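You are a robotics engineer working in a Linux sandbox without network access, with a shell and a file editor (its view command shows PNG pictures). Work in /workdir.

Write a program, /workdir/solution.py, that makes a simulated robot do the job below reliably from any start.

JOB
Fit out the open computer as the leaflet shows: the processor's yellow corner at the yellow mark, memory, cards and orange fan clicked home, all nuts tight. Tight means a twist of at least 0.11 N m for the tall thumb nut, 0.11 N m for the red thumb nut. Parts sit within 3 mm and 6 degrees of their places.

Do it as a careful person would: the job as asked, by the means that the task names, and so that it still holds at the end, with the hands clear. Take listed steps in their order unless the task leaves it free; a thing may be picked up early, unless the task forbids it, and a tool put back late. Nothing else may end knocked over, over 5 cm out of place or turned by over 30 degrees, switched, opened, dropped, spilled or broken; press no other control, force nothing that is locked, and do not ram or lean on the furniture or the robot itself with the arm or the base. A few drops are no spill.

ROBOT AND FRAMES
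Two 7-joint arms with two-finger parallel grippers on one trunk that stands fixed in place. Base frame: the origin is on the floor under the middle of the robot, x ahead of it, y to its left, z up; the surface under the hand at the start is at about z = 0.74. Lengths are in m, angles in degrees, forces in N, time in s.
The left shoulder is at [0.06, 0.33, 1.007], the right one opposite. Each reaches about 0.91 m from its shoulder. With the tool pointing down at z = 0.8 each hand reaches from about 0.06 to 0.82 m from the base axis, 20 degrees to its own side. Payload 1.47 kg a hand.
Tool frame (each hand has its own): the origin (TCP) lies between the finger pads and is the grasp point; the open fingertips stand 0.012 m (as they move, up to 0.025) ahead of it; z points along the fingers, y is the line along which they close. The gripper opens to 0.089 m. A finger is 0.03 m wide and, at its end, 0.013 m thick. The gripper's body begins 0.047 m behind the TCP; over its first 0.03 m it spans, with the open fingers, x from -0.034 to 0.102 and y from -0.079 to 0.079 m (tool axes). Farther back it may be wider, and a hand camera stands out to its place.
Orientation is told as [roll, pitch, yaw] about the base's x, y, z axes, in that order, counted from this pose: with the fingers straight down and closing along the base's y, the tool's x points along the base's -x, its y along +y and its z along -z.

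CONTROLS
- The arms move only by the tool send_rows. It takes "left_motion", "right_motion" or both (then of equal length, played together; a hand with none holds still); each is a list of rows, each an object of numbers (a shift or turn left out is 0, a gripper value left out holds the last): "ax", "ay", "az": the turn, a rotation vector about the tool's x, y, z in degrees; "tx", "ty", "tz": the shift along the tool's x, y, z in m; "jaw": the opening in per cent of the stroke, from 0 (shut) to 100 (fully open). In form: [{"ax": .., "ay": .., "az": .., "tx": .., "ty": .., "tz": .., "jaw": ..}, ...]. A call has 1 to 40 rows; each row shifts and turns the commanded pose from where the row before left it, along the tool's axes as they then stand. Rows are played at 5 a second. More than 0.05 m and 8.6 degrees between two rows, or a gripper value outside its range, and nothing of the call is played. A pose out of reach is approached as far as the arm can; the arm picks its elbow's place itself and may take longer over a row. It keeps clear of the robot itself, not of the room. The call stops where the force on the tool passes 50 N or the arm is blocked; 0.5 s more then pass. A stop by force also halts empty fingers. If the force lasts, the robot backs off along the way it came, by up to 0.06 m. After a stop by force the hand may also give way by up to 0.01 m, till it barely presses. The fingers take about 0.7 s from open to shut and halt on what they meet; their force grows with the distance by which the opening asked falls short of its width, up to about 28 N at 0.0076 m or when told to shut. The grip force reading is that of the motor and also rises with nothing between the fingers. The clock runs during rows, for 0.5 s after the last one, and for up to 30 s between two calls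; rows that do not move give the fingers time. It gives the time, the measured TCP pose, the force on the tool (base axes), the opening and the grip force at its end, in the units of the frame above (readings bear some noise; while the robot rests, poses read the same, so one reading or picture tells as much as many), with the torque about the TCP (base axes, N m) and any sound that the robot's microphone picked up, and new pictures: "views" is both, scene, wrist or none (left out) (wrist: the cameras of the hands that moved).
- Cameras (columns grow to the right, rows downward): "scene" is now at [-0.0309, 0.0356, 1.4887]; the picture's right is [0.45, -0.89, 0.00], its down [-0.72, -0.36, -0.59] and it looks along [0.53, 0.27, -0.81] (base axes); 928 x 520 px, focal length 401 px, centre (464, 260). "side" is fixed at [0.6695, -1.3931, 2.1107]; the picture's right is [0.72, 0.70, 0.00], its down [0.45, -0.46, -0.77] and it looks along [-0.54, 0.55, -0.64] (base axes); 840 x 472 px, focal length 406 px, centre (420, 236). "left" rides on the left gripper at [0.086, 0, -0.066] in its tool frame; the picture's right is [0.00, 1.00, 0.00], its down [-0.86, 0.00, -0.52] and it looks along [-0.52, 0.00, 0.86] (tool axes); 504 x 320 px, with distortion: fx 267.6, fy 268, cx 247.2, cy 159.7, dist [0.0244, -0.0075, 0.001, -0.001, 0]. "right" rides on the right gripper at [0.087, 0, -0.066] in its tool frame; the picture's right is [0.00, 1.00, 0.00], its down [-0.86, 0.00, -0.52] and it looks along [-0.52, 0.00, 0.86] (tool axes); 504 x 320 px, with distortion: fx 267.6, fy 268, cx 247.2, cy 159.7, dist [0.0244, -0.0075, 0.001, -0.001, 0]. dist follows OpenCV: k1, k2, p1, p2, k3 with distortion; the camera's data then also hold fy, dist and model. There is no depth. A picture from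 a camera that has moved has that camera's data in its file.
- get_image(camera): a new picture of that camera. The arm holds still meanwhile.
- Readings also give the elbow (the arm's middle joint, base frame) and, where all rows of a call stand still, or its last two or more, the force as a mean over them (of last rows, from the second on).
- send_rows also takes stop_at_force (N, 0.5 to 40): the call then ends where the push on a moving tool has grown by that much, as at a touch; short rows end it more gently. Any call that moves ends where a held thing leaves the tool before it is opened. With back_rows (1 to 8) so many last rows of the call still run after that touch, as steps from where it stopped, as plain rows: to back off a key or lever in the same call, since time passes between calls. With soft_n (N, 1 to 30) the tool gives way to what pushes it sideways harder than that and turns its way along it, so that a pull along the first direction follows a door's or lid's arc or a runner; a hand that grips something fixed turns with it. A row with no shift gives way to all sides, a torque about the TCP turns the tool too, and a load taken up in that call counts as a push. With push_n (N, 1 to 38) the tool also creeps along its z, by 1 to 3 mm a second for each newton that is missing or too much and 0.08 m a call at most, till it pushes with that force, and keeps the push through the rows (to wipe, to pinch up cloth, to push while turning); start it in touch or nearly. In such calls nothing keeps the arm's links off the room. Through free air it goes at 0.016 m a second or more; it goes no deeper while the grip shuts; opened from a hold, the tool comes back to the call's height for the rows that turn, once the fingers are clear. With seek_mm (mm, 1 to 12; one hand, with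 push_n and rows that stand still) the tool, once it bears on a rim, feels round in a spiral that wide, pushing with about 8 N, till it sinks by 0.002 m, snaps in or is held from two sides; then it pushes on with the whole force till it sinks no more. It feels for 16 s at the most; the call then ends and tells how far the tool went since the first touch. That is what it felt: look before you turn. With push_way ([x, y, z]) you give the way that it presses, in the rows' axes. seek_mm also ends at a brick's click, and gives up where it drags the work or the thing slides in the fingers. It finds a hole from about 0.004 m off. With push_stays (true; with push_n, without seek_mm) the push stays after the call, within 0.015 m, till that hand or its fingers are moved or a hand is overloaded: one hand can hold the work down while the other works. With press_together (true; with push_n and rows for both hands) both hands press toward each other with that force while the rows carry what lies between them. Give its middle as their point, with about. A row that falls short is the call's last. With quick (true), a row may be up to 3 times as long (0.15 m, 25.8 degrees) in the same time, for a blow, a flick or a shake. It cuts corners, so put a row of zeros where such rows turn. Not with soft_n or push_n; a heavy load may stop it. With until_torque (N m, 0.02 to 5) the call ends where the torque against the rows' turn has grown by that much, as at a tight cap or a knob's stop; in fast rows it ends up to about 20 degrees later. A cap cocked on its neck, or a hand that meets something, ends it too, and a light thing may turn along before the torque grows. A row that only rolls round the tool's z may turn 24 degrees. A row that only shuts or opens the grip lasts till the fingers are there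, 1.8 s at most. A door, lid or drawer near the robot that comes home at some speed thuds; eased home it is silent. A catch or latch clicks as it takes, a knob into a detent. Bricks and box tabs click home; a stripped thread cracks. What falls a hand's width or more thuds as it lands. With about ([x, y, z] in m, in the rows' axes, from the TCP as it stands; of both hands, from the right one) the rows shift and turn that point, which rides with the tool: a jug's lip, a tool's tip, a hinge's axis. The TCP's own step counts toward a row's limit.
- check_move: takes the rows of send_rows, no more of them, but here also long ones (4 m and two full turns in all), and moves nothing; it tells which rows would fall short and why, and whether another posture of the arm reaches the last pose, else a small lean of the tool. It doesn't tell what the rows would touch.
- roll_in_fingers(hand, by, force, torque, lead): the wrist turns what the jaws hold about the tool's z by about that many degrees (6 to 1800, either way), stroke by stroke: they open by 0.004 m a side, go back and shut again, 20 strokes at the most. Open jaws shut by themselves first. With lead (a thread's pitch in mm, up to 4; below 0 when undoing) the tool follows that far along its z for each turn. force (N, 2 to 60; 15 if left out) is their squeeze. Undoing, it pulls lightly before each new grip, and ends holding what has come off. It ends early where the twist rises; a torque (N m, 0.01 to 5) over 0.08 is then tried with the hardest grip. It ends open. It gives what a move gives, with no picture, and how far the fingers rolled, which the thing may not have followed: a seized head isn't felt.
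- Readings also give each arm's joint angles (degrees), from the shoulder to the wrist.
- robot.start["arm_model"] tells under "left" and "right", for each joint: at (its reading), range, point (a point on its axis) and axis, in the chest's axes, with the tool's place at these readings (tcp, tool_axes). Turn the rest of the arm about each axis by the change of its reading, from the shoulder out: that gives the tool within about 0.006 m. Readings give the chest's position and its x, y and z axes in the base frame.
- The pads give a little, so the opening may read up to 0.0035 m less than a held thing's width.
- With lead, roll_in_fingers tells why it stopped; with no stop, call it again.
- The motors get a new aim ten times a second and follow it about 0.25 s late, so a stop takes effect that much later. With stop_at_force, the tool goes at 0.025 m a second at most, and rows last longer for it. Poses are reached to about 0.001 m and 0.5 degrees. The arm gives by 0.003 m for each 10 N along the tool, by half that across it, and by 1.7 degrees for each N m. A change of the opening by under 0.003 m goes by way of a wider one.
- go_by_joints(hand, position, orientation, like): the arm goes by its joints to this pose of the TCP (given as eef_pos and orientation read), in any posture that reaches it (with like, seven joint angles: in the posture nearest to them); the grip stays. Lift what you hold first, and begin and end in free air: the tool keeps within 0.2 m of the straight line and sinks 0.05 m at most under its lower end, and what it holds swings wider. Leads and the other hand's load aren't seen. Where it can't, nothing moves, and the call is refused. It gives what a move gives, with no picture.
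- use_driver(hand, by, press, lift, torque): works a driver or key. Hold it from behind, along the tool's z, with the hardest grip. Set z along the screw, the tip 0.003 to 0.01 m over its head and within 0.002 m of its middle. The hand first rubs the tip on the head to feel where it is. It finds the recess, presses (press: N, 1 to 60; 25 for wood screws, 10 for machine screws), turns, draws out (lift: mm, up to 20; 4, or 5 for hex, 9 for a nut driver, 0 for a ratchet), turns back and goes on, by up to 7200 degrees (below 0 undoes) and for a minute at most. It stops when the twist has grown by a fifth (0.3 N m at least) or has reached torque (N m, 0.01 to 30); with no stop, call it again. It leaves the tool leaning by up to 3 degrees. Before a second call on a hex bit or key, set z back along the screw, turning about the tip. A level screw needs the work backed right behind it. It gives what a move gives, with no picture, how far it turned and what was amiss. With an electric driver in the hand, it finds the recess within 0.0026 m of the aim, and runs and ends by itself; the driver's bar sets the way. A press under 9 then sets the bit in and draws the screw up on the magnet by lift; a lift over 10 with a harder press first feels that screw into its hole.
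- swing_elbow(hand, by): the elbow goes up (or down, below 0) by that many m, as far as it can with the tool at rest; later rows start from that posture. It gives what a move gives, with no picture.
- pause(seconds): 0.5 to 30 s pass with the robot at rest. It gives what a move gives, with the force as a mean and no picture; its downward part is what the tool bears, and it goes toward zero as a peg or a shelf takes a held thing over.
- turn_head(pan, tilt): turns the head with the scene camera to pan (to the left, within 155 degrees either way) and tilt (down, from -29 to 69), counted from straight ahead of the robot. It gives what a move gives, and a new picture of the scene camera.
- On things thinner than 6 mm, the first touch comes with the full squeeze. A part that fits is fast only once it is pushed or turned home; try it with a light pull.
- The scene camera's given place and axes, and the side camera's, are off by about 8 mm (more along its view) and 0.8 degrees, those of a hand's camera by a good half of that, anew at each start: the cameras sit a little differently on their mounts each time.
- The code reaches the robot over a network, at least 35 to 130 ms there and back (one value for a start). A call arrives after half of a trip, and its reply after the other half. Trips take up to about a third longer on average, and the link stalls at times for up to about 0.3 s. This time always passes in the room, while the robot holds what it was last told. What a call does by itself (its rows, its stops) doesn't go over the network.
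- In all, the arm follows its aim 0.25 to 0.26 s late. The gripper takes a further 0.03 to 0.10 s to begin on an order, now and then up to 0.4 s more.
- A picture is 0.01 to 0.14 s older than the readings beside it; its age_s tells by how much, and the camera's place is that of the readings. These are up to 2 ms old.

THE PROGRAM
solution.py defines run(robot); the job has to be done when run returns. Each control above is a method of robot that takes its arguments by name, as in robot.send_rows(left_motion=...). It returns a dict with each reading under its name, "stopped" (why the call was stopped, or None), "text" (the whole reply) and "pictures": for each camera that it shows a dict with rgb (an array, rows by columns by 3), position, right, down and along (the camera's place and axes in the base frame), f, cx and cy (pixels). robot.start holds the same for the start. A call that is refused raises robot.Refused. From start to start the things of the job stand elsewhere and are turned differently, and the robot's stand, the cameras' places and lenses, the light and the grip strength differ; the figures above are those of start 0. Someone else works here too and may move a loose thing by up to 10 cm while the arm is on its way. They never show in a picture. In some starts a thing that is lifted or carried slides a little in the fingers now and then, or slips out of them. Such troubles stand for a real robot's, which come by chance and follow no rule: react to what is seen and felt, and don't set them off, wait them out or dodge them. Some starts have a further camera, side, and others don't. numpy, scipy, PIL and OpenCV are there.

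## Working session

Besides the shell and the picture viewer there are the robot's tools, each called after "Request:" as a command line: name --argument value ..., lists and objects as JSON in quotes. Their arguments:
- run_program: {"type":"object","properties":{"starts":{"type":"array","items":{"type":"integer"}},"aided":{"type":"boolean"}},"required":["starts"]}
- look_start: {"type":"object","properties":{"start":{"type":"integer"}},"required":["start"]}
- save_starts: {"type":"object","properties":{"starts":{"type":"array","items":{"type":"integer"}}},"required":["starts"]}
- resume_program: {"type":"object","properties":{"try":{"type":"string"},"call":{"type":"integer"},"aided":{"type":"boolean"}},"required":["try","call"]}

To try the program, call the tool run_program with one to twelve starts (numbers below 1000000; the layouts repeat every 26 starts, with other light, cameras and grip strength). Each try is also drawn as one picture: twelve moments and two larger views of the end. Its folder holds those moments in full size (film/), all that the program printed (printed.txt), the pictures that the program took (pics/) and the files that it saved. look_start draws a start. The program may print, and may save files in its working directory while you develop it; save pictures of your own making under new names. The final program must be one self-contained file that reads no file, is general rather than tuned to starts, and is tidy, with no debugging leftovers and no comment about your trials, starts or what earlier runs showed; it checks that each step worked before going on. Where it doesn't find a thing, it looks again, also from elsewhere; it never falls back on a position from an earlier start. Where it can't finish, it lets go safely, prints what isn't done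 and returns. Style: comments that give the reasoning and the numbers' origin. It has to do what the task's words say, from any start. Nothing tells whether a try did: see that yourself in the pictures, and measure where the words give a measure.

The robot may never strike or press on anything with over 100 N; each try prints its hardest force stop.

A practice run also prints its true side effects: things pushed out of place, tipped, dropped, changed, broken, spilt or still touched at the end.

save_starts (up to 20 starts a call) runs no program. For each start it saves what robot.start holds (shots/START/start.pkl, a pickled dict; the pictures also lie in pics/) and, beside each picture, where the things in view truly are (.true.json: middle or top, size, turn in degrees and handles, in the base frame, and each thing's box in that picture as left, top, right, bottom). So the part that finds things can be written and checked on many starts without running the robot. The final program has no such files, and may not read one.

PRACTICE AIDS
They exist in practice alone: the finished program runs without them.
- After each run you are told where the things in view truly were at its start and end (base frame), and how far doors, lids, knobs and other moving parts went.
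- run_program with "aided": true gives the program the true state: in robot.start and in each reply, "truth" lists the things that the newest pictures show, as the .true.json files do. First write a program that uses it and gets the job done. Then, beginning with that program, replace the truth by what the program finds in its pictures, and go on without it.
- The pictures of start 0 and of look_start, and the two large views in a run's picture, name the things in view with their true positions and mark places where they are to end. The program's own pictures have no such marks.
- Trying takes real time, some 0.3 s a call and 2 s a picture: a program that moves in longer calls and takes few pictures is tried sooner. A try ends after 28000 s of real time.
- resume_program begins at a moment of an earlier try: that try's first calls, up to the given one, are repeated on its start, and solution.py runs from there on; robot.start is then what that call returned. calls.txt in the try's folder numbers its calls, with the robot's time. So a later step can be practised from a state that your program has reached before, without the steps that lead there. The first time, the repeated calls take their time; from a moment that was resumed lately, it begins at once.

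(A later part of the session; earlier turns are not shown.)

Request:
run_program --starts '[392,394,396,403,404,407,408,409,410,412,413,414]' --aided true

```text
start 392: the program ran to its end; ended at 2198 s after 741 calls; force stops 0; side effects: none; picture: runs/032_start392/film.png
truly, at the start (base frame, m): open computer case middle [0.57, 0.279, 0.787], turned -90.0 degrees; processor middle [0.657, -0.027, 0.761], turned 115.0 degrees; heat sink middle [0.623, 0.063, 0.757], turned -4.0 degrees; disk drive middle [0.672, 0.597, 0.787], turned -85.0 degrees; disk drive middle [0.713, 0.6, 0.787], turned -85.0 degrees; disk drive middle [0.755, 0.604, 0.787], turned -85.0 degrees; clamp bar middle [0.435, 0.585, 0.745], turned 96.0 degrees; case fan middle [0.442, 0.06, 0.77], turned 24.0 degrees; case fan middle [0.52, 0.026, 0.77], turned -6.0 degrees; power supply middle [0.461, -0.07, 0.781], turned 96.0 degrees; tall thumb nut middle [0.748, 0.131, 0.773], turned 35.0 degrees; tall thumb nut middle [0.877, -0.01, 0.763], turned 26.0 degrees; orange fan middle [0.63, -0.031, 0.749], turned -137.0 degrees; memory stick middle [0.504, 0.584, 0.768], turned 5.0 degrees; memory stick middle [0.546, 0.587, 0.768], turned 5.0 degrees; graphics card middle [0.622, 0.601, 0.784], turned -85.0 degrees
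truly, at the end (base frame, m): open computer case middle [0.57, 0.278, 0.787], turned -90.0 degrees; processor middle [0.578, 0.359, 0.757], turned -90.0 degrees; heat sink middle [0.578, 0.359, 0.777], turned 90.0 degrees; disk drive middle [0.641, 0.184, 0.782], turned -90.0 degrees; disk drive middle [0.617, 0.184, 0.782], turned 90.0 degrees; disk drive middle [0.664, 0.184, 0.782], turned 90.0 degrees; clamp bar middle [0.64, 0.212, 0.822], turned -180.0 degrees; case fan middle [0.479, 0.157, 0.777], turned -89.0 degrees; case fan middle [0.555, 0.156, 0.777], turned -90.0 degrees; power supply middle [0.671, 0.36, 0.788], turned 90.0 degrees; tall thumb nut middle [0.578, 0.309, 0.79], turned 128.0 degrees; tall thumb nut middle [0.577, 0.409, 0.79], turned 63.0 degrees; orange fan middle [0.578, 0.359, 0.8], turned -90.0 degrees; memory stick middle [0.578, 0.28, 0.771], turned 90.0 degrees; memory stick middle [0.578, 0.256, 0.771], turned -89.0 degrees; graphics card middle [0.495, 0.366, 0.786], turned -90.0 degrees
t 2198 cpu 390 views 239 lost: proc:L4 i0 press heat:L0 i0 tall:L15 v15 tall:L0 i0 s tall:L51 v60 tall:L0 i0 s s s oran:L0 i0 memo:L0 i0 memo:L0 [1098 fingers met something before they were round memory stick] memo:L14 [1123 fingers met something before they were round memory stick] memo:L15 [1147 fingers met something before they were round memory stick] memo:L0 i0 netw:L0 i0 grap:L0 i0 case:L0 i0 case:L0 i0 disk:L0 i0 disk:L0 i0 disk:L45 i45 clam:L0 i0 red :R15 v15 red :L0 i0 s red :L45 v45 red :L0 i0 s s s powe:L0 i0

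start 394: the program ran to its end; ended at 2229 s after 777 calls; force stops 0; side effects: none; picture: runs/032_start394/film.png
truly, at the start (base frame, m): open computer case middle [0.464, 0.252, 0.787], turned -95.0 degrees; processor middle [0.584, -0.115, 0.754], turned -171.0 degrees; heat sink middle [0.537, 0.02, 0.757], turned -9.0 degrees; disk drive middle [0.561, 0.546, 0.787], turned -95.0 degrees; disk drive middle [0.603, 0.542, 0.787], turned -95.0 degrees; disk drive middle [0.645, 0.539, 0.787], turned -95.0 degrees; clamp bar middle [0.335, 0.556, 0.745], turned -101.0 degrees; case fan middle [0.355, 0.019, 0.77], turned -81.0 degrees; case fan middle [0.342, -0.04, 0.77], turned -93.0 degrees; power supply middle [0.448, -0.148, 0.781], turned -66.0 degrees; tall thumb nut middle [0.644, 0.141, 0.763], turned 72.0 degrees; tall thumb nut middle [0.646, -0.021, 0.773], turned 85.0 degrees; orange fan middle [0.563, -0.075, 0.749], turned -86.0 degrees; memory stick middle [0.394, 0.56, 0.768], turned -5.0 degrees; memory stick middle [0.436, 0.557, 0.768], turned -5.0 degrees; graphics card middle [0.564, 0.674, 0.748], turned -162.0 degrees
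truly, at the end (base frame, m): open computer case middle [0.464, 0.251, 0.787], turned -95.0 degrees; processor middle [0.479, 0.331, 0.757], turned -95.0 degrees; heat sink middle [0.479, 0.331, 0.777], turned 85.0 degrees; disk drive middle [0.55, 0.149, 0.782], turned -95.0 degrees; disk drive middle [0.502, 0.153, 0.782], turned -95.0 degrees; disk drive middle [0.526, 0.151, 0.782], turned 85.0 degrees; clamp bar middle [0.529, 0.18, 0.822], turned -5.0 degrees; case fan middle [0.438, 0.132, 0.777], turned -95.0 degrees; case fan middle [0.362, 0.139, 0.777], turned 85.0 degrees; power supply middle [0.572, 0.324, 0.788], turned 85.0 degrees; tall thumb nut middle [0.474, 0.281, 0.79], turned -138.0 degrees; tall thumb nut middle [0.483, 0.381, 0.79], turned -95.0 degrees; orange fan middle [0.479, 0.331, 0.8], turned -5.0 degrees; memory stick middle [0.47, 0.228, 0.771], turned 85.0 degrees; memory stick middle [0.472, 0.252, 0.771], turned -95.0 degrees; graphics card middle [0.397, 0.345, 0.786], turned -95.0 degrees
t 2229 cpu 566 views 256 lost: proc:R10 v30 proc:L0 i0 press heat:L0 i0 tall:L0 i0 s tall:L0 i0 s s s oran:L0 i0 memo:L0 i0 memo:L0 i0 netw:L0 i0 grap:L0 >R46 i15 case:L0 i0 case:L0 [1330 case fan slipped out of fingers] case:L0 i0 disk:L0 i0 disk:L0 i0 disk:L1 i0 clam:L0 i0 red :L30 v30 red :L0 i0 s red :R30 >L75 v15 red :L0 i0 s s s powe:L0 i0

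start 396: the program ran to its end; ended at 2192 s after 748 calls; force stops 0; side effects: none; picture: runs/032_start396/film.png
truly, at the start (base frame, m): open computer case middle [0.487, 0.242, 0.787], turned -90.0 degrees; processor middle [0.562, -0.141, 0.758], turned 148.0 degrees; heat sink middle [0.489, -0.008, 0.757], turned 0.0 degrees; disk drive middle [0.57, 0.529, 0.787], turned -85.0 degrees; disk drive middle [0.612, 0.533, 0.787], turned -85.0 degrees; disk drive middle [0.653, 0.536, 0.787], turned -85.0 degrees; clamp bar middle [0.33, 0.498, 0.745], turned 84.0 degrees; case fan middle [0.347, 0.017, 0.77], turned -81.0 degrees; case fan middle [0.373, -0.033, 0.77], turned -90.0 degrees; power supply middle [0.387, -0.148, 0.781], turned 57.0 degrees; tall thumb nut middle [0.773, 0.073, 0.763], turned 93.0 degrees; tall thumb nut middle [0.581, -0.019, 0.763], turned 36.0 degrees; orange fan middle [0.547, -0.103, 0.749], turned -101.0 degrees; memory stick middle [0.403, 0.513, 0.768], turned 5.0 degrees; memory stick middle [0.444, 0.517, 0.768], turned 5.0 degrees; graphics card middle [0.521, 0.532, 0.784], turned -85.0 degrees
truly, at the end (base frame, m): open computer case middle [0.487, 0.242, 0.787], turned -90.0 degrees; processor middle [0.496, 0.322, 0.757], turned -90.0 degrees; heat sink middle [0.496, 0.322, 0.777], turned 90.0 degrees; disk drive middle [0.557, 0.146, 0.782], turned 90.0 degrees; disk drive middle [0.533, 0.147, 0.782], turned -90.0 degrees; disk drive middle [0.581, 0.146, 0.782], turned 90.0 degrees; clamp bar middle [0.557, 0.175, 0.822], turned 180.0 degrees; case fan middle [0.471, 0.121, 0.777], turned -90.0 degrees; case fan middle [0.394, 0.121, 0.777], turned 90.0 degrees; power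 supply middle [0.589, 0.322, 0.788], turned -90.0 degrees; tall thumb nut middle [0.496, 0.372, 0.79], turned -169.0 degrees; tall thumb nut middle [0.495, 0.272, 0.79], turned -38.0 degrees; orange fan middle [0.496, 0.322, 0.8], turned 180.0 degrees; memory stick middle [0.495, 0.219, 0.771], turned -90.0 degrees; memory stick middle [0.495, 0.243, 0.771], turned -90.0 degrees; graphics card middle [0.413, 0.33, 0.786], turned -90.0 degrees
t 2192 cpu 421 views 242 lost: proc:L39 v30 proc:L0 i0 press heat:L0 i0 press tall:L0 i0 s tall:L30 v30 tall:L0 i0 s s s oran:L0 [1047 orange fan is not where it was] oran:L0 i0 memo:L0 i0 memo:L0 i0 netw:L0 i0 grap:L0 i0 case:L0 i0 case:L0 i0 disk:L0 i0 disk:L0 i0 disk:L0 i0 clam:L0 i0 red :R10 [1626 red thumb nut stands otherwise than it did] red :R0 i0 s red :L15 v15 red :L0 i0 s s s powe:L0 i0

start 403: the program ran to its end; ended at 2026 s after 704 calls; force stops 0; side effects: none; picture: runs/032_start403/film.png
truly, at the start (base frame, m): open computer case middle [0.428, 0.24, 0.787], turned -90.0 degrees; processor middle [0.677, -0.123, 0.742], turned -134.0 degrees; heat sink middle [0.505, 0.029, 0.757], turned -1.0 degrees; disk drive middle [0.517, 0.522, 0.787], turned -84.0 degrees; disk drive middle [0.559, 0.526, 0.787], turned -84.0 degrees; disk drive middle [0.601, 0.53, 0.787], turned -84.0 degrees; case fan middle [0.394, 0.004, 0.77], turned -95.0 degrees; case fan middle [0.377, -0.074, 0.77], turned 163.0 degrees; power supply middle [0.497, -0.158, 0.781], turned -3.0 degrees; tall thumb nut middle [0.637, 0.083, 0.773], turned -33.0 degrees; tall thumb nut middle [0.615, -0.014, 0.773], turned -90.0 degrees; orange fan middle [0.488, -0.063, 0.749], turned -15.0 degrees; memory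 stick middle [0.392, 0.508, 0.768], turned 6.0 degrees; graphics card middle [0.468, 0.524, 0.784], turned -84.0 degrees; network card middle [0.426, 0.525, 0.784], turned -84.0 degrees; red thumb nut middle [0.608, 0.041, 0.76], turned 29.0 degrees
truly, at the end (base frame, m): open computer case middle [0.428, 0.239, 0.787], turned -90.0 degrees; heat sink middle [0.437, 0.32, 0.777], turned -90.0 degrees; disk drive middle [0.497, 0.145, 0.782], turned -90.0 degrees; disk drive middle [0.522, 0.144, 0.782], turned 89.0 degrees; disk drive middle [0.473, 0.144, 0.782], turned -90.0 degrees; clamp bar middle [0.498, 0.173, 0.822], turned 180.0 degrees; case fan middle [0.336, 0.118, 0.777], turned -90.0 degrees; case fan middle [0.412, 0.118, 0.777], turned 90.0 degrees; power supply middle [0.53, 0.32, 0.788], turned -91.0 degrees; tall thumb nut middle [0.436, 0.27, 0.79], turned 131.0 degrees; tall thumb nut middle [0.437, 0.37, 0.79], turned 72.0 degrees; orange fan middle [0.437, 0.32, 0.8], turned 0.0 degrees; memory stick middle [0.436, 0.217, 0.771], turned 89.0 degrees; memory stick middle [0.436, 0.241, 0.771], turned 90.0 degrees; graphics card middle [0.354, 0.328, 0.786], turned -90.0 degrees; network card middle [0.31, 0.365, 0.786], turned -90.0 degrees
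t 2026 cpu 372 views 240 lost: proc:L15 v15 [214 processor slipped out of fingers] proc:L0 i0 [268 processor slipped out of fingers] press heat:L0 i0 tall:L0 [419 tall thumb nut slipped out of fingers] tall:L1 i0 s tall:L0 i0 s s s oran:L0 i0 memo:L0 i0 memo:L0 i0 netw:L15 i15 grap:L0 i0 case:L0 i0 case:L0 i0 disk:L0 i0 disk:L0 i0 disk:L0 i0 clam:L0 i0 red :L4 i0 s red :L15 v15 red :L0 i0 [1686 red thumb nut slipped out of fingers] red :L0 i0 s s s powe:L0 i0

start 404: the program ran to its end; ended at 2098 s after 740 calls; force stops 0; side effects: none; picture: runs/032_start404/film.png
truly, at the start (base frame, m): open computer case middle [0.475, 0.289, 0.787], turned -90.0 degrees; processor middle [0.743, -0.074, 0.742], turned 80.0 degrees; heat sink middle [0.528, 0.068, 0.757], turned -1.0 degrees; disk drive middle [0.548, 0.56, 0.787], turned -95.0 degrees; disk drive middle [0.59, 0.557, 0.787], turned -95.0 degrees; disk drive middle [0.631, 0.553, 0.787], turned -95.0 degrees; clamp bar middle [0.319, 0.624, 0.745], turned -87.0 degrees; case fan middle [0.376, 0.076, 0.77], turned -68.0 degrees; case fan middle [0.351, -0.002, 0.77], turned -104.0 degrees; power supply middle [0.451, -0.103, 0.781], turned -66.0 degrees; tall thumb nut middle [0.728, 0.123, 0.763], turned -64.0 degrees; tall thumb nut middle [0.665, 0.036, 0.773], turned -90.0 degrees; orange fan middle [0.569, -0.017, 0.749], turned -3.0 degrees; memory stick middle [0.38, 0.575, 0.768], turned -5.0 degrees; memory stick middle [0.422, 0.571, 0.768], turned -5.0 degrees; graphics card middle [0.5, 0.572, 0.784], turned -95.0 degrees
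truly, at the end (base frame, m): open computer case middle [0.475, 0.29, 0.787], turned -90.0 degrees; processor middle [0.483, 0.37, 0.757], turned -90.0 degrees; heat sink middle [0.483, 0.371, 0.777], turned 90.0 degrees; disk drive middle [0.546, 0.195, 0.782], turned -90.0 degrees; disk drive middle [0.521, 0.196, 0.782], turned -90.0 degrees; disk drive middle [0.569, 0.196, 0.782], turned 90.0 degrees; clamp bar middle [0.545, 0.224, 0.822], turned -180.0 degrees; case fan middle [0.46, 0.168, 0.777], turned -90.0 degrees; case fan middle [0.383, 0.168, 0.777], turned 90.0 degrees; power supply middle [0.576, 0.371, 0.788], turned 90.0 degrees; tall thumb nut middle [0.482, 0.42, 0.79], turned -145.0 degrees; tall thumb nut middle [0.483, 0.32, 0.79], turned 64.0 degrees; orange fan middle [0.483, 0.371, 0.8], turned 0.0 degrees; memory stick middle [0.483, 0.267, 0.771], turned -90.0 degrees; memory stick middle [0.483, 0.291, 0.771], turned -90.0 degrees; graphics card middle [0.4, 0.378, 0.786], turned -90.0 degrees
t 2098 cpu 382 views 246 lost: proc:L30 v30 proc:L0 i0 [258 processor slipped out of fingers] proc:L0 i0 press heat:L0 i0 tall:L0 i0 s tall:L0 i0 s s s oran:L0 [891 orange fan is not where it was] oran:L15 i15 memo:L0 i0 memo:L0 i0 netw:L12 >R46 i30 grap:L0 i0 case:L0 i0 [1225 case fan slipped out of fingers] case:L0 i0 case:L0 i0 disk:L0 i0 disk:L0 i0 disk:L0 i0 clam:L0 i0 red :L0 i0 s red :L15 [1721 red thumb nut slipped out of fingers] red :L15 v15 red :L0 i0 s s s powe:L0 i0

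start 407: the program ran to its end; ended at 2219 s after 746 calls; force stops 0; side effects: none; picture: runs/032_start407/film.png
truly, at the start (base frame, m): open computer case middle [0.57, 0.284, 0.787], turned -91.0 degrees; processor middle [0.721, -0.071, 0.748], turned 160.0 degrees; heat sink middle [0.607, 0.052, 0.757], turned -16.0 degrees; disk drive middle [0.669, 0.58, 0.787], turned -89.0 degrees; disk drive middle [0.711, 0.581, 0.787], turned -89.0 degrees; disk drive middle [0.753, 0.581, 0.787], turned -89.0 degrees; clamp bar middle [0.434, 0.544, 0.745], turned 96.0 degrees; case fan middle [0.48, 0.071, 0.77], turned -97.0 degrees; case fan middle [0.483, 0.024, 0.77], turned -91.0 degrees; power supply middle [0.499, -0.084, 0.781], turned -100.0 degrees; tall thumb nut middle [0.76, 0.209, 0.763], turned -42.0 degrees; tall thumb nut middle [0.706, 0.025, 0.763], turned 49.0 degrees; orange fan middle [0.648, -0.054, 0.749], turned -111.0 degrees; memory stick middle [0.501, 0.578, 0.768], turned 1.0 degrees; memory stick middle [0.543, 0.579, 0.768], turned 1.0 degrees; graphics card middle [0.674, 0.72, 0.748], turned 151.0 degrees
truly, at the end (base frame, m): open computer case middle [0.57, 0.283, 0.787], turned -91.0 degrees; processor middle [0.58, 0.363, 0.757], turned -91.0 degrees; heat sink middle [0.58, 0.365, 0.777], turned 89.0 degrees; disk drive middle [0.639, 0.187, 0.782], turned 89.0 degrees; disk drive middle [0.615, 0.188, 0.782], turned 89.0 degrees; disk drive middle [0.663, 0.186, 0.782], turned 89.0 degrees; clamp bar middle [0.639, 0.216, 0.822], turned -1.0 degrees; case fan middle [0.552, 0.163, 0.777], turned -91.0 degrees; case fan middle [0.476, 0.164, 0.777], turned 89.0 degrees; power supply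 middle [0.673, 0.362, 0.788], turned -91.0 degrees; tall thumb nut middle [0.579, 0.314, 0.79], turned -64.0 degrees; tall thumb nut middle [0.581, 0.414, 0.79], turned 2.0 degrees; orange fan middle [0.58, 0.365, 0.8], turned -1.0 degrees; memory stick middle [0.578, 0.261, 0.771], turned 89.0 degrees; memory stick middle [0.578, 0.281, 0.77], turned 89.0 degrees; graphics card middle [0.497, 0.373, 0.786], turned -91.0 degrees
t 2219 cpu 409 views 229 lost: proc:R16 v0 proc:L0 i0 press heat:L0 i0 tall:L0 i0 s tall:L15 v15 tall:L0 i0 s s s oran:L0 i0 memo:L0 i0 memo:L0 i0 netw:L1 >R49 i45 grap:L0 >R46 i45 case:L0 i0 case:L0 i0 disk:L0 i0 disk:L0 i0 disk:L29 i30 [1489 disk drive did not go in] held? i24 [1534 disk drive did not go in] held? i21 clam:L0 i0 red :L15 v15 red :L0 i0 s red :R45 v45 red :L0 i0 s s s powe:L0 i0

start 408: the program ran to its end; ended at 2139 s after 730 calls; force stops 0; side effects: none; picture: runs/032_start408/film.png
truly, at the start (base frame, m): open computer case middle [0.445, 0.284, 0.787], turned 90.0 degrees; processor middle [0.724, -0.05, 0.742], turned -35.0 degrees; heat sink middle [0.486, 0.051, 0.757], turned 17.0 degrees; disk drive middle [0.555, 0.559, 0.787], turned -94.0 degrees; disk drive middle [0.597, 0.556, 0.787], turned -94.0 degrees; disk drive middle [0.639, 0.553, 0.787], turned -94.0 degrees; clamp bar middle [0.553, 0.728, 0.745], turned -151.0 degrees; case fan middle [0.336, 0.084, 0.77], turned 89.0 degrees; case fan middle [0.333, 0.016, 0.77], turned -163.0 degrees; power supply middle [0.421, -0.095, 0.781], turned -79.0 degrees; tall thumb nut middle [0.616, 0.166, 0.763], turned -115.0 degrees; tall thumb nut middle [0.796, 0.141, 0.763], turned 77.0 degrees; orange fan middle [0.586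, -0.046, 0.749], turned -81.0 degrees; memory stick middle [0.388, 0.569, 0.768], turned -4.0 degrees; memory stick middle [0.43, 0.567, 0.768], turned -4.0 degrees; graphics card middle [0.528, 0.661, 0.753], turned 176.0 degrees
truly, at the end (base frame, m): open computer case middle [0.444, 0.284, 0.787], turned 90.0 degrees; heat sink middle [0.436, 0.204, 0.777], turned -90.0 degrees; disk drive middle [0.375, 0.378, 0.782], turned 90.0 degrees; disk drive middle [0.399, 0.379, 0.782], turned 90.0 degrees; disk drive middle [0.351, 0.379, 0.782], turned -91.0 degrees; clamp bar middle [0.376, 0.35, 0.822], turned 180.0 degrees; case fan middle [0.537, 0.404, 0.777], turned -90.0 degrees; case fan middle [0.461, 0.405, 0.777], turned -90.0 degrees; power supply middle [0.342, 0.204, 0.788], turned 90.0 degrees; tall thumb nut middle [0.436, 0.254, 0.79], turned -55.0 degrees; tall thumb nut middle [0.435, 0.154, 0.79], turned 13.0 degrees; orange fan middle [0.436, 0.204, 0.8], turned 90.0 degrees; memory stick middle [0.436, 0.283, 0.771], turned -90.0 degrees; memory stick middle [0.437, 0.307, 0.771], turned -90.0 degrees; graphics card middle [0.518, 0.196, 0.786], turned 90.0 degrees; network card middle [0.562, 0.159, 0.786], turned 90.0 degrees
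t 2139 cpu 427 views 244 lost: proc:L15 v15 [209 processor slipped out of fingers] proc:L0 i0 press heat:L0 i0 tall:L0 i0 s tall:L30 v30 tall:L0 i0 s s s oran:L0 i0 memo:L0 [1014 memory stick slipped out of fingers] memo:L0 i0 memo:L4 i0 netw:L12 i0 grap:L9 >R46 i15 case:L0 i0 case:L0 i0 disk:L0 i0 disk:L2 i0 disk:L0 i0 clam:L0 i0 red :L0 i0 s red :L3 i0 s s s powe:L0 [2060 power supply slipped out of fingers] powe:L0 i0

start 409: the program ran to its end; ended at 2225 s after 722 calls; force stops 1, the hardest at 50 N; side effects: none; picture: runs/032_start409/film.png
truly, at the start (base frame, m): open computer case middle [0.417, 0.237, 0.787], turned -91.0 degrees; processor middle [0.564, -0.115, 0.747], turned 123.0 degrees; heat sink middle [0.472, 0.005, 0.757], turned 5.0 degrees; disk drive middle [0.512, 0.571, 0.787], turned -96.0 degrees; disk drive middle [0.553, 0.567, 0.787], turned -96.0 degrees; disk drive middle [0.595, 0.563, 0.787], turned -96.0 degrees; clamp bar middle [0.455, 0.689, 0.745], turned -8.0 degrees; case fan middle [0.329, 0.022, 0.77], turned -79.0 degrees; case fan middle [0.362, -0.031, 0.77], turned -96.0 degrees; power supply middle [0.287, -0.14, 0.781], turned 73.0 degrees; tall thumb nut middle [0.719, 0.077, 0.763], turned 35.0 degrees; tall thumb nut middle [0.765, 0.082, 0.763], turned 173.0 degrees; orange fan middle [0.467, -0.088, 0.749], turned 142.0 degrees; memory stick middle [0.345, 0.589, 0.768], turned -6.0 degrees; memory stick middle [0.386, 0.585, 0.768], turned -6.0 degrees; graphics card middle [0.464, 0.584, 0.784], turned -96.0 degrees
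truly, at the end (base frame, m): open computer case middle [0.417, 0.236, 0.787], turned -91.0 degrees; processor middle [0.427, 0.316, 0.757], turned -91.0 degrees; heat sink middle [0.426, 0.317, 0.777], turned 89.0 degrees; disk drive middle [0.486, 0.141, 0.782], turned 89.0 degrees; disk drive middle [0.51, 0.14, 0.782], turned -91.0 degrees; disk drive middle [0.462, 0.142, 0.782], turned -91.0 degrees; clamp bar middle [0.487, 0.169, 0.822], turned 179.0 degrees; case fan middle [0.323, 0.117, 0.777], turned -91.0 degrees; case fan middle [0.4, 0.116, 0.777], turned -91.0 degrees; power supply middle [0.519, 0.316, 0.788], turned -91.0 degrees; tall thumb nut middle [0.425, 0.267, 0.79], turned -72.0 degrees; tall thumb nut middle [0.427, 0.367, 0.79], turned -42.0 degrees; orange fan middle [0.426, 0.317, 0.8], turned 89.0 degrees; memory stick middle [0.425, 0.238, 0.771], turned -91.0 degrees; memory stick middle [0.425, 0.214, 0.771], turned -91.0 degrees; graphics card middle [0.344, 0.325, 0.786], turned -91.0 degrees
t 2225 cpu 403 views 239 lost: proc:L16 i0 [214 processor slipped out of fingers] press heat:L0 i0 [294 heat sink slipped out of fingers] heat:L12 [336 heat sink slipped out of fingers] heat:L12 i0 tall:L0 i0 s tall:L30 v30 tall:L0 i0 s s s oran:L0 i0 memo:L0 i0 memo:L0 i0 netw:L31 >R61 i15 grap:L0 i0 case:L0 i0 case:L0 i0 disk:L0 i0 disk:L0 i0 disk:L0 i0 clam:L0 i0 red :L0 i0 s red :L15 v15 red :L0 i0 s s s powe:L0 i0

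start 410: the program ran to its end; ended at 2072 s after 727 calls; force stops 0; side effects: none; picture: runs/032_start410/film.png
truly, at the start (base frame, m): open computer case middle [0.462, 0.256, 0.787], turned -92.0 degrees; processor middle [0.668, -0.133, 0.752], turned 2.0 degrees; heat sink middle [0.505, 0.019, 0.757], turned 2.0 degrees; disk drive middle [0.573, 0.534, 0.787], turned -87.0 degrees; disk drive middle [0.615, 0.536, 0.787], turned -87.0 degrees; disk drive middle [0.657, 0.538, 0.787], turned -87.0 degrees; clamp bar middle [0.341, 0.579, 0.745], turned -81.0 degrees; case fan middle [0.383, 0.039, 0.77], turned -83.0 degrees; case fan middle [0.367, -0.03, 0.77], turned -25.0 degrees; power supply middle [0.411, -0.147, 0.781], turned 10.0 degrees; tall thumb nut middle [0.644, 0.103, 0.763], turned 63.0 degrees; tall thumb nut middle [0.755, -0.01, 0.763], turned -30.0 degrees; orange fan middle [0.553, -0.07, 0.749], turned 79.0 degrees; memory stick middle [0.406, 0.525, 0.768], turned 3.0 degrees; memory stick middle [0.448, 0.527, 0.768], turned 3.0 degrees; graphics card middle [0.524, 0.539, 0.784], turned -87.0 degrees
truly, at the end (base frame, m): open computer case middle [0.462, 0.256, 0.787], turned -92.0 degrees; heat sink middle [0.474, 0.336, 0.777], turned 88.0 degrees; disk drive middle [0.505, 0.16, 0.782], turned 88.0 degrees; disk drive middle [0.529, 0.159, 0.782], turned -92.0 degrees; disk drive middle [0.553, 0.157, 0.782], turned 88.0 degrees; clamp bar middle [0.529, 0.187, 0.822], turned -2.0 degrees; case fan middle [0.366, 0.137, 0.777], turned -92.0 degrees; case fan middle [0.443, 0.135, 0.777], turned 88.0 degrees; power supply middle [0.567, 0.333, 0.788], turned 88.0 degrees; tall thumb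 nut middle [0.472, 0.286, 0.79], turned 97.0 degrees; tall thumb nut middle [0.475, 0.386, 0.79], turned 55.0 degrees; orange fan middle [0.474, 0.336, 0.8], turned 88.0 degrees; memory stick middle [0.471, 0.257, 0.771], turned 88.0 degrees; memory stick middle [0.47, 0.233, 0.77], turned 88.0 degrees; graphics card middle [0.391, 0.346, 0.786], turned -92.0 degrees; network card middle [0.348, 0.384, 0.786], turned -92.0 degrees
t 2072 cpu 376 views 232 lost: proc:R1 v30 proc:L0 i0 press heat:L0 i0 tall:L0 i0 s tall:L15 v15 tall:L0 i0 s s s oran:L0 i0 memo:L0 i0 memo:L0 [1009 fingers met something before they were round memory stick] memo:L15 [1036 fingers met something before they were round memory stick] memo:L15 i15 [1084 fingers caught on something as they left memory stick] netw:L1 i0 grap:L0 i0 case:L0 i0 case:L0 i0 disk:L0 i0 disk:L0 i0 disk:L0 i0 clam:L0 i0 red :L30 v30 red :L0 i0 s red :R45 v45 red :L0 i0 s s s powe:L0 i0

start 412: the program ran to its end; ended at 2091 s after 709 calls; force stops 0; side effects: none; picture: runs/032_start412/film.png
truly, at the start (base frame, m): open computer case middle [0.425, 0.24, 0.787], turned -90.0 degrees; processor middle [0.663, -0.062, 0.742], turned -44.0 degrees; heat sink middle [0.465, -0.014, 0.757], turned 11.0 degrees; disk drive middle [0.515, 0.543, 0.787], turned -83.0 degrees; disk drive middle [0.557, 0.547, 0.787], turned -83.0 degrees; disk drive middle [0.598, 0.552, 0.787], turned -83.0 degrees; clamp bar middle [0.283, 0.539, 0.745], turned -80.0 degrees; case fan middle [0.318, 0.028, 0.77], turned -96.0 degrees; case fan middle [0.327, -0.041, 0.77], turned -94.0 degrees; power supply middle [0.354, -0.146, 0.781], turned -52.0 degrees; tall thumb nut middle [0.556, 0.045, 0.763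], turned 68.0 degrees; tall thumb nut middle [0.562, -0.056, 0.763], turned 121.0 degrees; orange fan middle [0.508, -0.126, 0.749], turned -171.0 degrees; memory stick middle [0.348, 0.523, 0.768], turned 7.0 degrees; memory stick middle [0.39, 0.528, 0.768], turned 7.0 degrees; graphics card middle [0.466, 0.544, 0.784], turned -83.0 degrees
truly, at the end (base frame, m): open computer case middle [0.425, 0.239, 0.787], turned -90.0 degrees; processor middle [0.433, 0.319, 0.757], turned -90.0 degrees; heat sink middle [0.433, 0.32, 0.777], turned -90.0 degrees; disk drive middle [0.471, 0.144, 0.782], turned 90.0 degrees; disk drive middle [0.495, 0.144, 0.782], turned -90.0 degrees; disk drive middle [0.519, 0.145, 0.782], turned -90.0 degrees; clamp bar middle [0.495, 0.173, 0.822], turned 0.0 degrees; case fan middle [0.409, 0.117, 0.777], turned -90.0 degrees; case fan middle [0.333, 0.118, 0.777], turned -90.0 degrees; power supply middle [0.527, 0.322, 0.788], turned 90.0 degrees; tall thumb nut middle [0.432, 0.27, 0.79], turned 129.0 degrees; tall thumb nut middle [0.432, 0.37, 0.79], turned -93.0 degrees; orange fan middle [0.433, 0.32, 0.8], turned 0.0 degrees; memory stick middle [0.433, 0.217, 0.771], turned -90.0 degrees; memory stick middle [0.433, 0.241, 0.771], turned -90.0 degrees; graphics card middle [0.35, 0.327, 0.786], turned -90.0 degrees
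t 2091 cpu 443 views 233 lost: proc:R0 v0 proc:L0 i0 press heat:L0 i0 tall:L0 i0 s tall:L0 i0 s s s oran:L0 i0 memo:L0 i0 memo:L0 i0 netw:L24 [1045 fingers met something before they were round network card] netw:L23 [1069 fingers met something before they were round network card] netw:L24 i15 grap:L0 i0 case:L0 i0 case:L0 i0 disk:L0 i0 disk:L0 i0 disk:L0 i0 clam:L0 i0 red :L0 i0 s red :R30 >L71 v30 red :L0 i0 s s s powe:L0 i0

start 413: the program ran to its end; ended at 2146 s after 767 calls; force stops 0; side effects: none; picture: runs/032_start413/film.png
truly, at the start (base frame, m): open computer case middle [0.506, 0.301, 0.787], turned -91.0 degrees; processor middle [0.785, -0.054, 0.742], turned 2.0 degrees; heat sink middle [0.563, 0.035, 0.757], turned -6.0 degrees; disk drive middle [0.612, 0.612, 0.787], turned -84.0 degrees; disk drive middle [0.654, 0.616, 0.787], turned -84.0 degrees; disk drive middle [0.696, 0.621, 0.787], turned -84.0 degrees; clamp bar middle [0.388, 0.588, 0.745], turned -92.0 degrees; case fan middle [0.473, 0.097, 0.77], turned -91.0 degrees; case fan middle [0.456, 0.055, 0.77], turned 90.0 degrees; power supply middle [0.474, -0.093, 0.781], turned 81.0 degrees; tall thumb nut middle [0.764, 0.065, 0.763], turned -157.0 degrees; tall thumb nut middle [0.699, 0.049, 0.773], turned -94.0 degrees; orange fan middle [0.591, -0.057, 0.749], turned 39.0 degrees; memory stick middle [0.445, 0.593, 0.768], turned 6.0 degrees; memory stick middle [0.487, 0.598, 0.768], turned 6.0 degrees; graphics card middle [0.563, 0.614, 0.784], turned -84.0 degrees
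truly, at the end (base frame, m): open computer case middle [0.505, 0.301, 0.787], turned -90.0 degrees; heat sink middle [0.514, 0.382, 0.777], turned 90.0 degrees; disk drive middle [0.599, 0.205, 0.782], turned 90.0 degrees; disk drive middle [0.575, 0.206, 0.782], turned 90.0 degrees; disk drive middle [0.551, 0.206, 0.782], turned -90.0 degrees; clamp bar middle [0.575, 0.234, 0.822], turned 0.0 degrees; case fan middle [0.489, 0.18, 0.777], turned 90.0 degrees; case fan middle [0.412, 0.181, 0.777], turned -90.0 degrees; power supply middle [0.607, 0.381, 0.788], turned -90.0 degrees; tall thumb nut middle [0.514, 0.432, 0.79], turned -84.0 degrees; tall thumb nut middle [0.514, 0.331, 0.79], turned 153.0 degrees; orange fan middle [0.514, 0.382, 0.8], turned -90.0 degrees; memory stick middle [0.513, 0.302, 0.771], turned 90.0 degrees; memory stick middle [0.513, 0.278, 0.771], turned 90.0 degrees; graphics card middle [0.432, 0.39, 0.786], turned -90.0 degrees; network card middle [0.388, 0.426, 0.786], turned -90.0 degrees
t 2146 cpu 467 views 252 lost: proc:R30 v30 proc:L0 i0 [260 processor slipped out of fingers] proc:L0 i0 press heat:L0 i0 tall:L0 i0 s tall:L15 v15 tall:L0 i0 s s s oran:L0 i0 memo:L0 i0 memo:L0 [1040 fingers met something before they were round memory stick] memo:L15 [1068 fingers met something before they were round memory stick] memo:L15 i15 [1119 fingers caught on something as they left memory stick] netw:L0 i0 grap:L0 i0 case:L0 i0 case:L0 i0 disk:L2 i0 disk:L1 [1401 disk drive slipped out of fingers] disk:L0 i0 disk:L0 i0 clam:L0 i0 red :L30 v30 red :L0 i0 s red :L45 v45 red :L0 i0 s s s powe:L0 i0

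start 414: the program ran to its end; ended at 2488 s after 879 calls; force stops 1, the hardest at 50 N; side effects: none; picture: runs/032_start414/film.png
truly, at the start (base frame, m): open computer case middle [0.406, 0.33, 0.787], turned -90.0 degrees; processor middle [0.71, 0.017, 0.742], turned 26.0 degrees; heat sink middle [0.469, 0.115, 0.757], turned -3.0 degrees; disk drive middle [0.515, 0.655, 0.787], turned -82.0 degrees; disk drive middle [0.557, 0.66, 0.787], turned -82.0 degrees; disk drive middle [0.598, 0.666, 0.787], turned -82.0 degrees; clamp bar middle [0.281, 0.611, 0.745], turned -93.0 degrees; case fan middle [0.342, 0.114, 0.77], turned -89.0 degrees; case fan middle [0.345, 0.059, 0.77], turned -83.0 degrees; power supply middle [0.388, -0.049, 0.781], turned 133.0 degrees; tall thumb nut middle [0.6, 0.235, 0.763], turned 113.0 degrees; tall thumb nut middle [0.664, 0.093, 0.773], turned -94.0 degrees; orange fan middle [0.514, 0.01, 0.749], turned -85.0 degrees; memory stick middle [0.349, 0.631, 0.768], turned 8.0 degrees; memory stick middle [0.39, 0.637, 0.768], turned 8.0 degrees; graphics card middle [0.519, 0.75, 0.757], turned -150.0 degrees
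truly, at the end (base frame, m): open computer case middle [0.406, 0.33, 0.787], turned -90.0 degrees; processor middle [0.415, 0.41, 0.757], turned -90.0 degrees; heat sink middle [0.414, 0.411, 0.777], turned -90.0 degrees; disk drive middle [0.476, 0.236, 0.782], turned 90.0 degrees; disk drive middle [0.452, 0.235, 0.782], turned -90.0 degrees; disk drive middle [0.5, 0.236, 0.782], turned -90.0 degrees; clamp bar middle [0.476, 0.264, 0.822], turned 180.0 degrees; case fan middle [0.39, 0.208, 0.777], turned 90.0 degrees; case fan middle [0.313, 0.208, 0.777], turned -90.0 degrees; power supply middle [0.509, 0.411, 0.788], turned -90.0 degrees; tall thumb nut middle [0.414, 0.46, 0.79], turned -14.0 degrees; tall thumb nut middle [0.414, 0.36, 0.79], turned -99.0 degrees; orange fan middle [0.414, 0.411, 0.8], turned -180.0 degrees; memory stick middle [0.372, 0.613, 0.765], turned 8.0 degrees; memory stick middle [0.39, 0.637, 0.768], turned 8.0 degrees; graphics card middle [0.332, 0.418, 0.786], turned -90.0 degrees
t 2488 cpu 586 views 300 lost: proc:L15 v15 proc:L0 i0 press heat:L0 i0 [365 heat sink met something above its place] held? i1 tall:L0 i0 s tall:L0 [638 tall thumb nut is not where it was] tall:R45 >L68 v0 tall:L0 i0 s s s oran:L0 i0 memo:L0 i0 [1191 memory stick slipped out of fingers] memo:L0 [1203 fingers met something before they were round memory stick] memo:L0 [1228 fingers met something before they were round memory stick] memo:L15 [1255 fingers met something before they were round memory stick] memo:L0 [1280 fingers met something before they were round memory stick] memo:L16 [1304 fingers met something before they were round memory stick] memo:L0 [1330 fingers met something before they were round memory stick] [1334 FAIL memory stick could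 not be put in] memo:L0 [1360 fingers met something before they were round memory stick] memo:L15 [1384 fingers met something before they were round memory stick] memo:
```

```bash
cd /workdir && wc -l src/* && ls runs | tail -15
```

```text
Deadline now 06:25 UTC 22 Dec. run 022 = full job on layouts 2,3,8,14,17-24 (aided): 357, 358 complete
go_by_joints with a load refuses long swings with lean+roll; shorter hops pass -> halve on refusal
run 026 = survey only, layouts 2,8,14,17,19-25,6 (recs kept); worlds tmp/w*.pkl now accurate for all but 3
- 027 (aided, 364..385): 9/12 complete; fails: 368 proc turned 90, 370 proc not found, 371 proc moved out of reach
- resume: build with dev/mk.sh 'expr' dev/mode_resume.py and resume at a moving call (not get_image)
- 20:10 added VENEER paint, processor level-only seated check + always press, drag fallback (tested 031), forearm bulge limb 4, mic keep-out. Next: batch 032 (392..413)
    22 src/00_head.py
   182 src/10_geometry.py
   193 src/20_models.py
    92 src/25_colours.py
    95 src/30_views.py
   117 src/35_fit.py
   249 src/40_search.py
   217 src/50_arms.py
    93 src/55_parts.py
   140 src/60_bench.py
   265 src/62_eyes.py
   187 src/70_plan.py
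   454 src/80_work.py
  2306 total
029_start371
030_start371
031_start371
032_start392
032_start394
032_start396
032_start403
032_start404
032_start407
032_start408
032_start409
032_start410
032_start412
032_start413
032_start414
```

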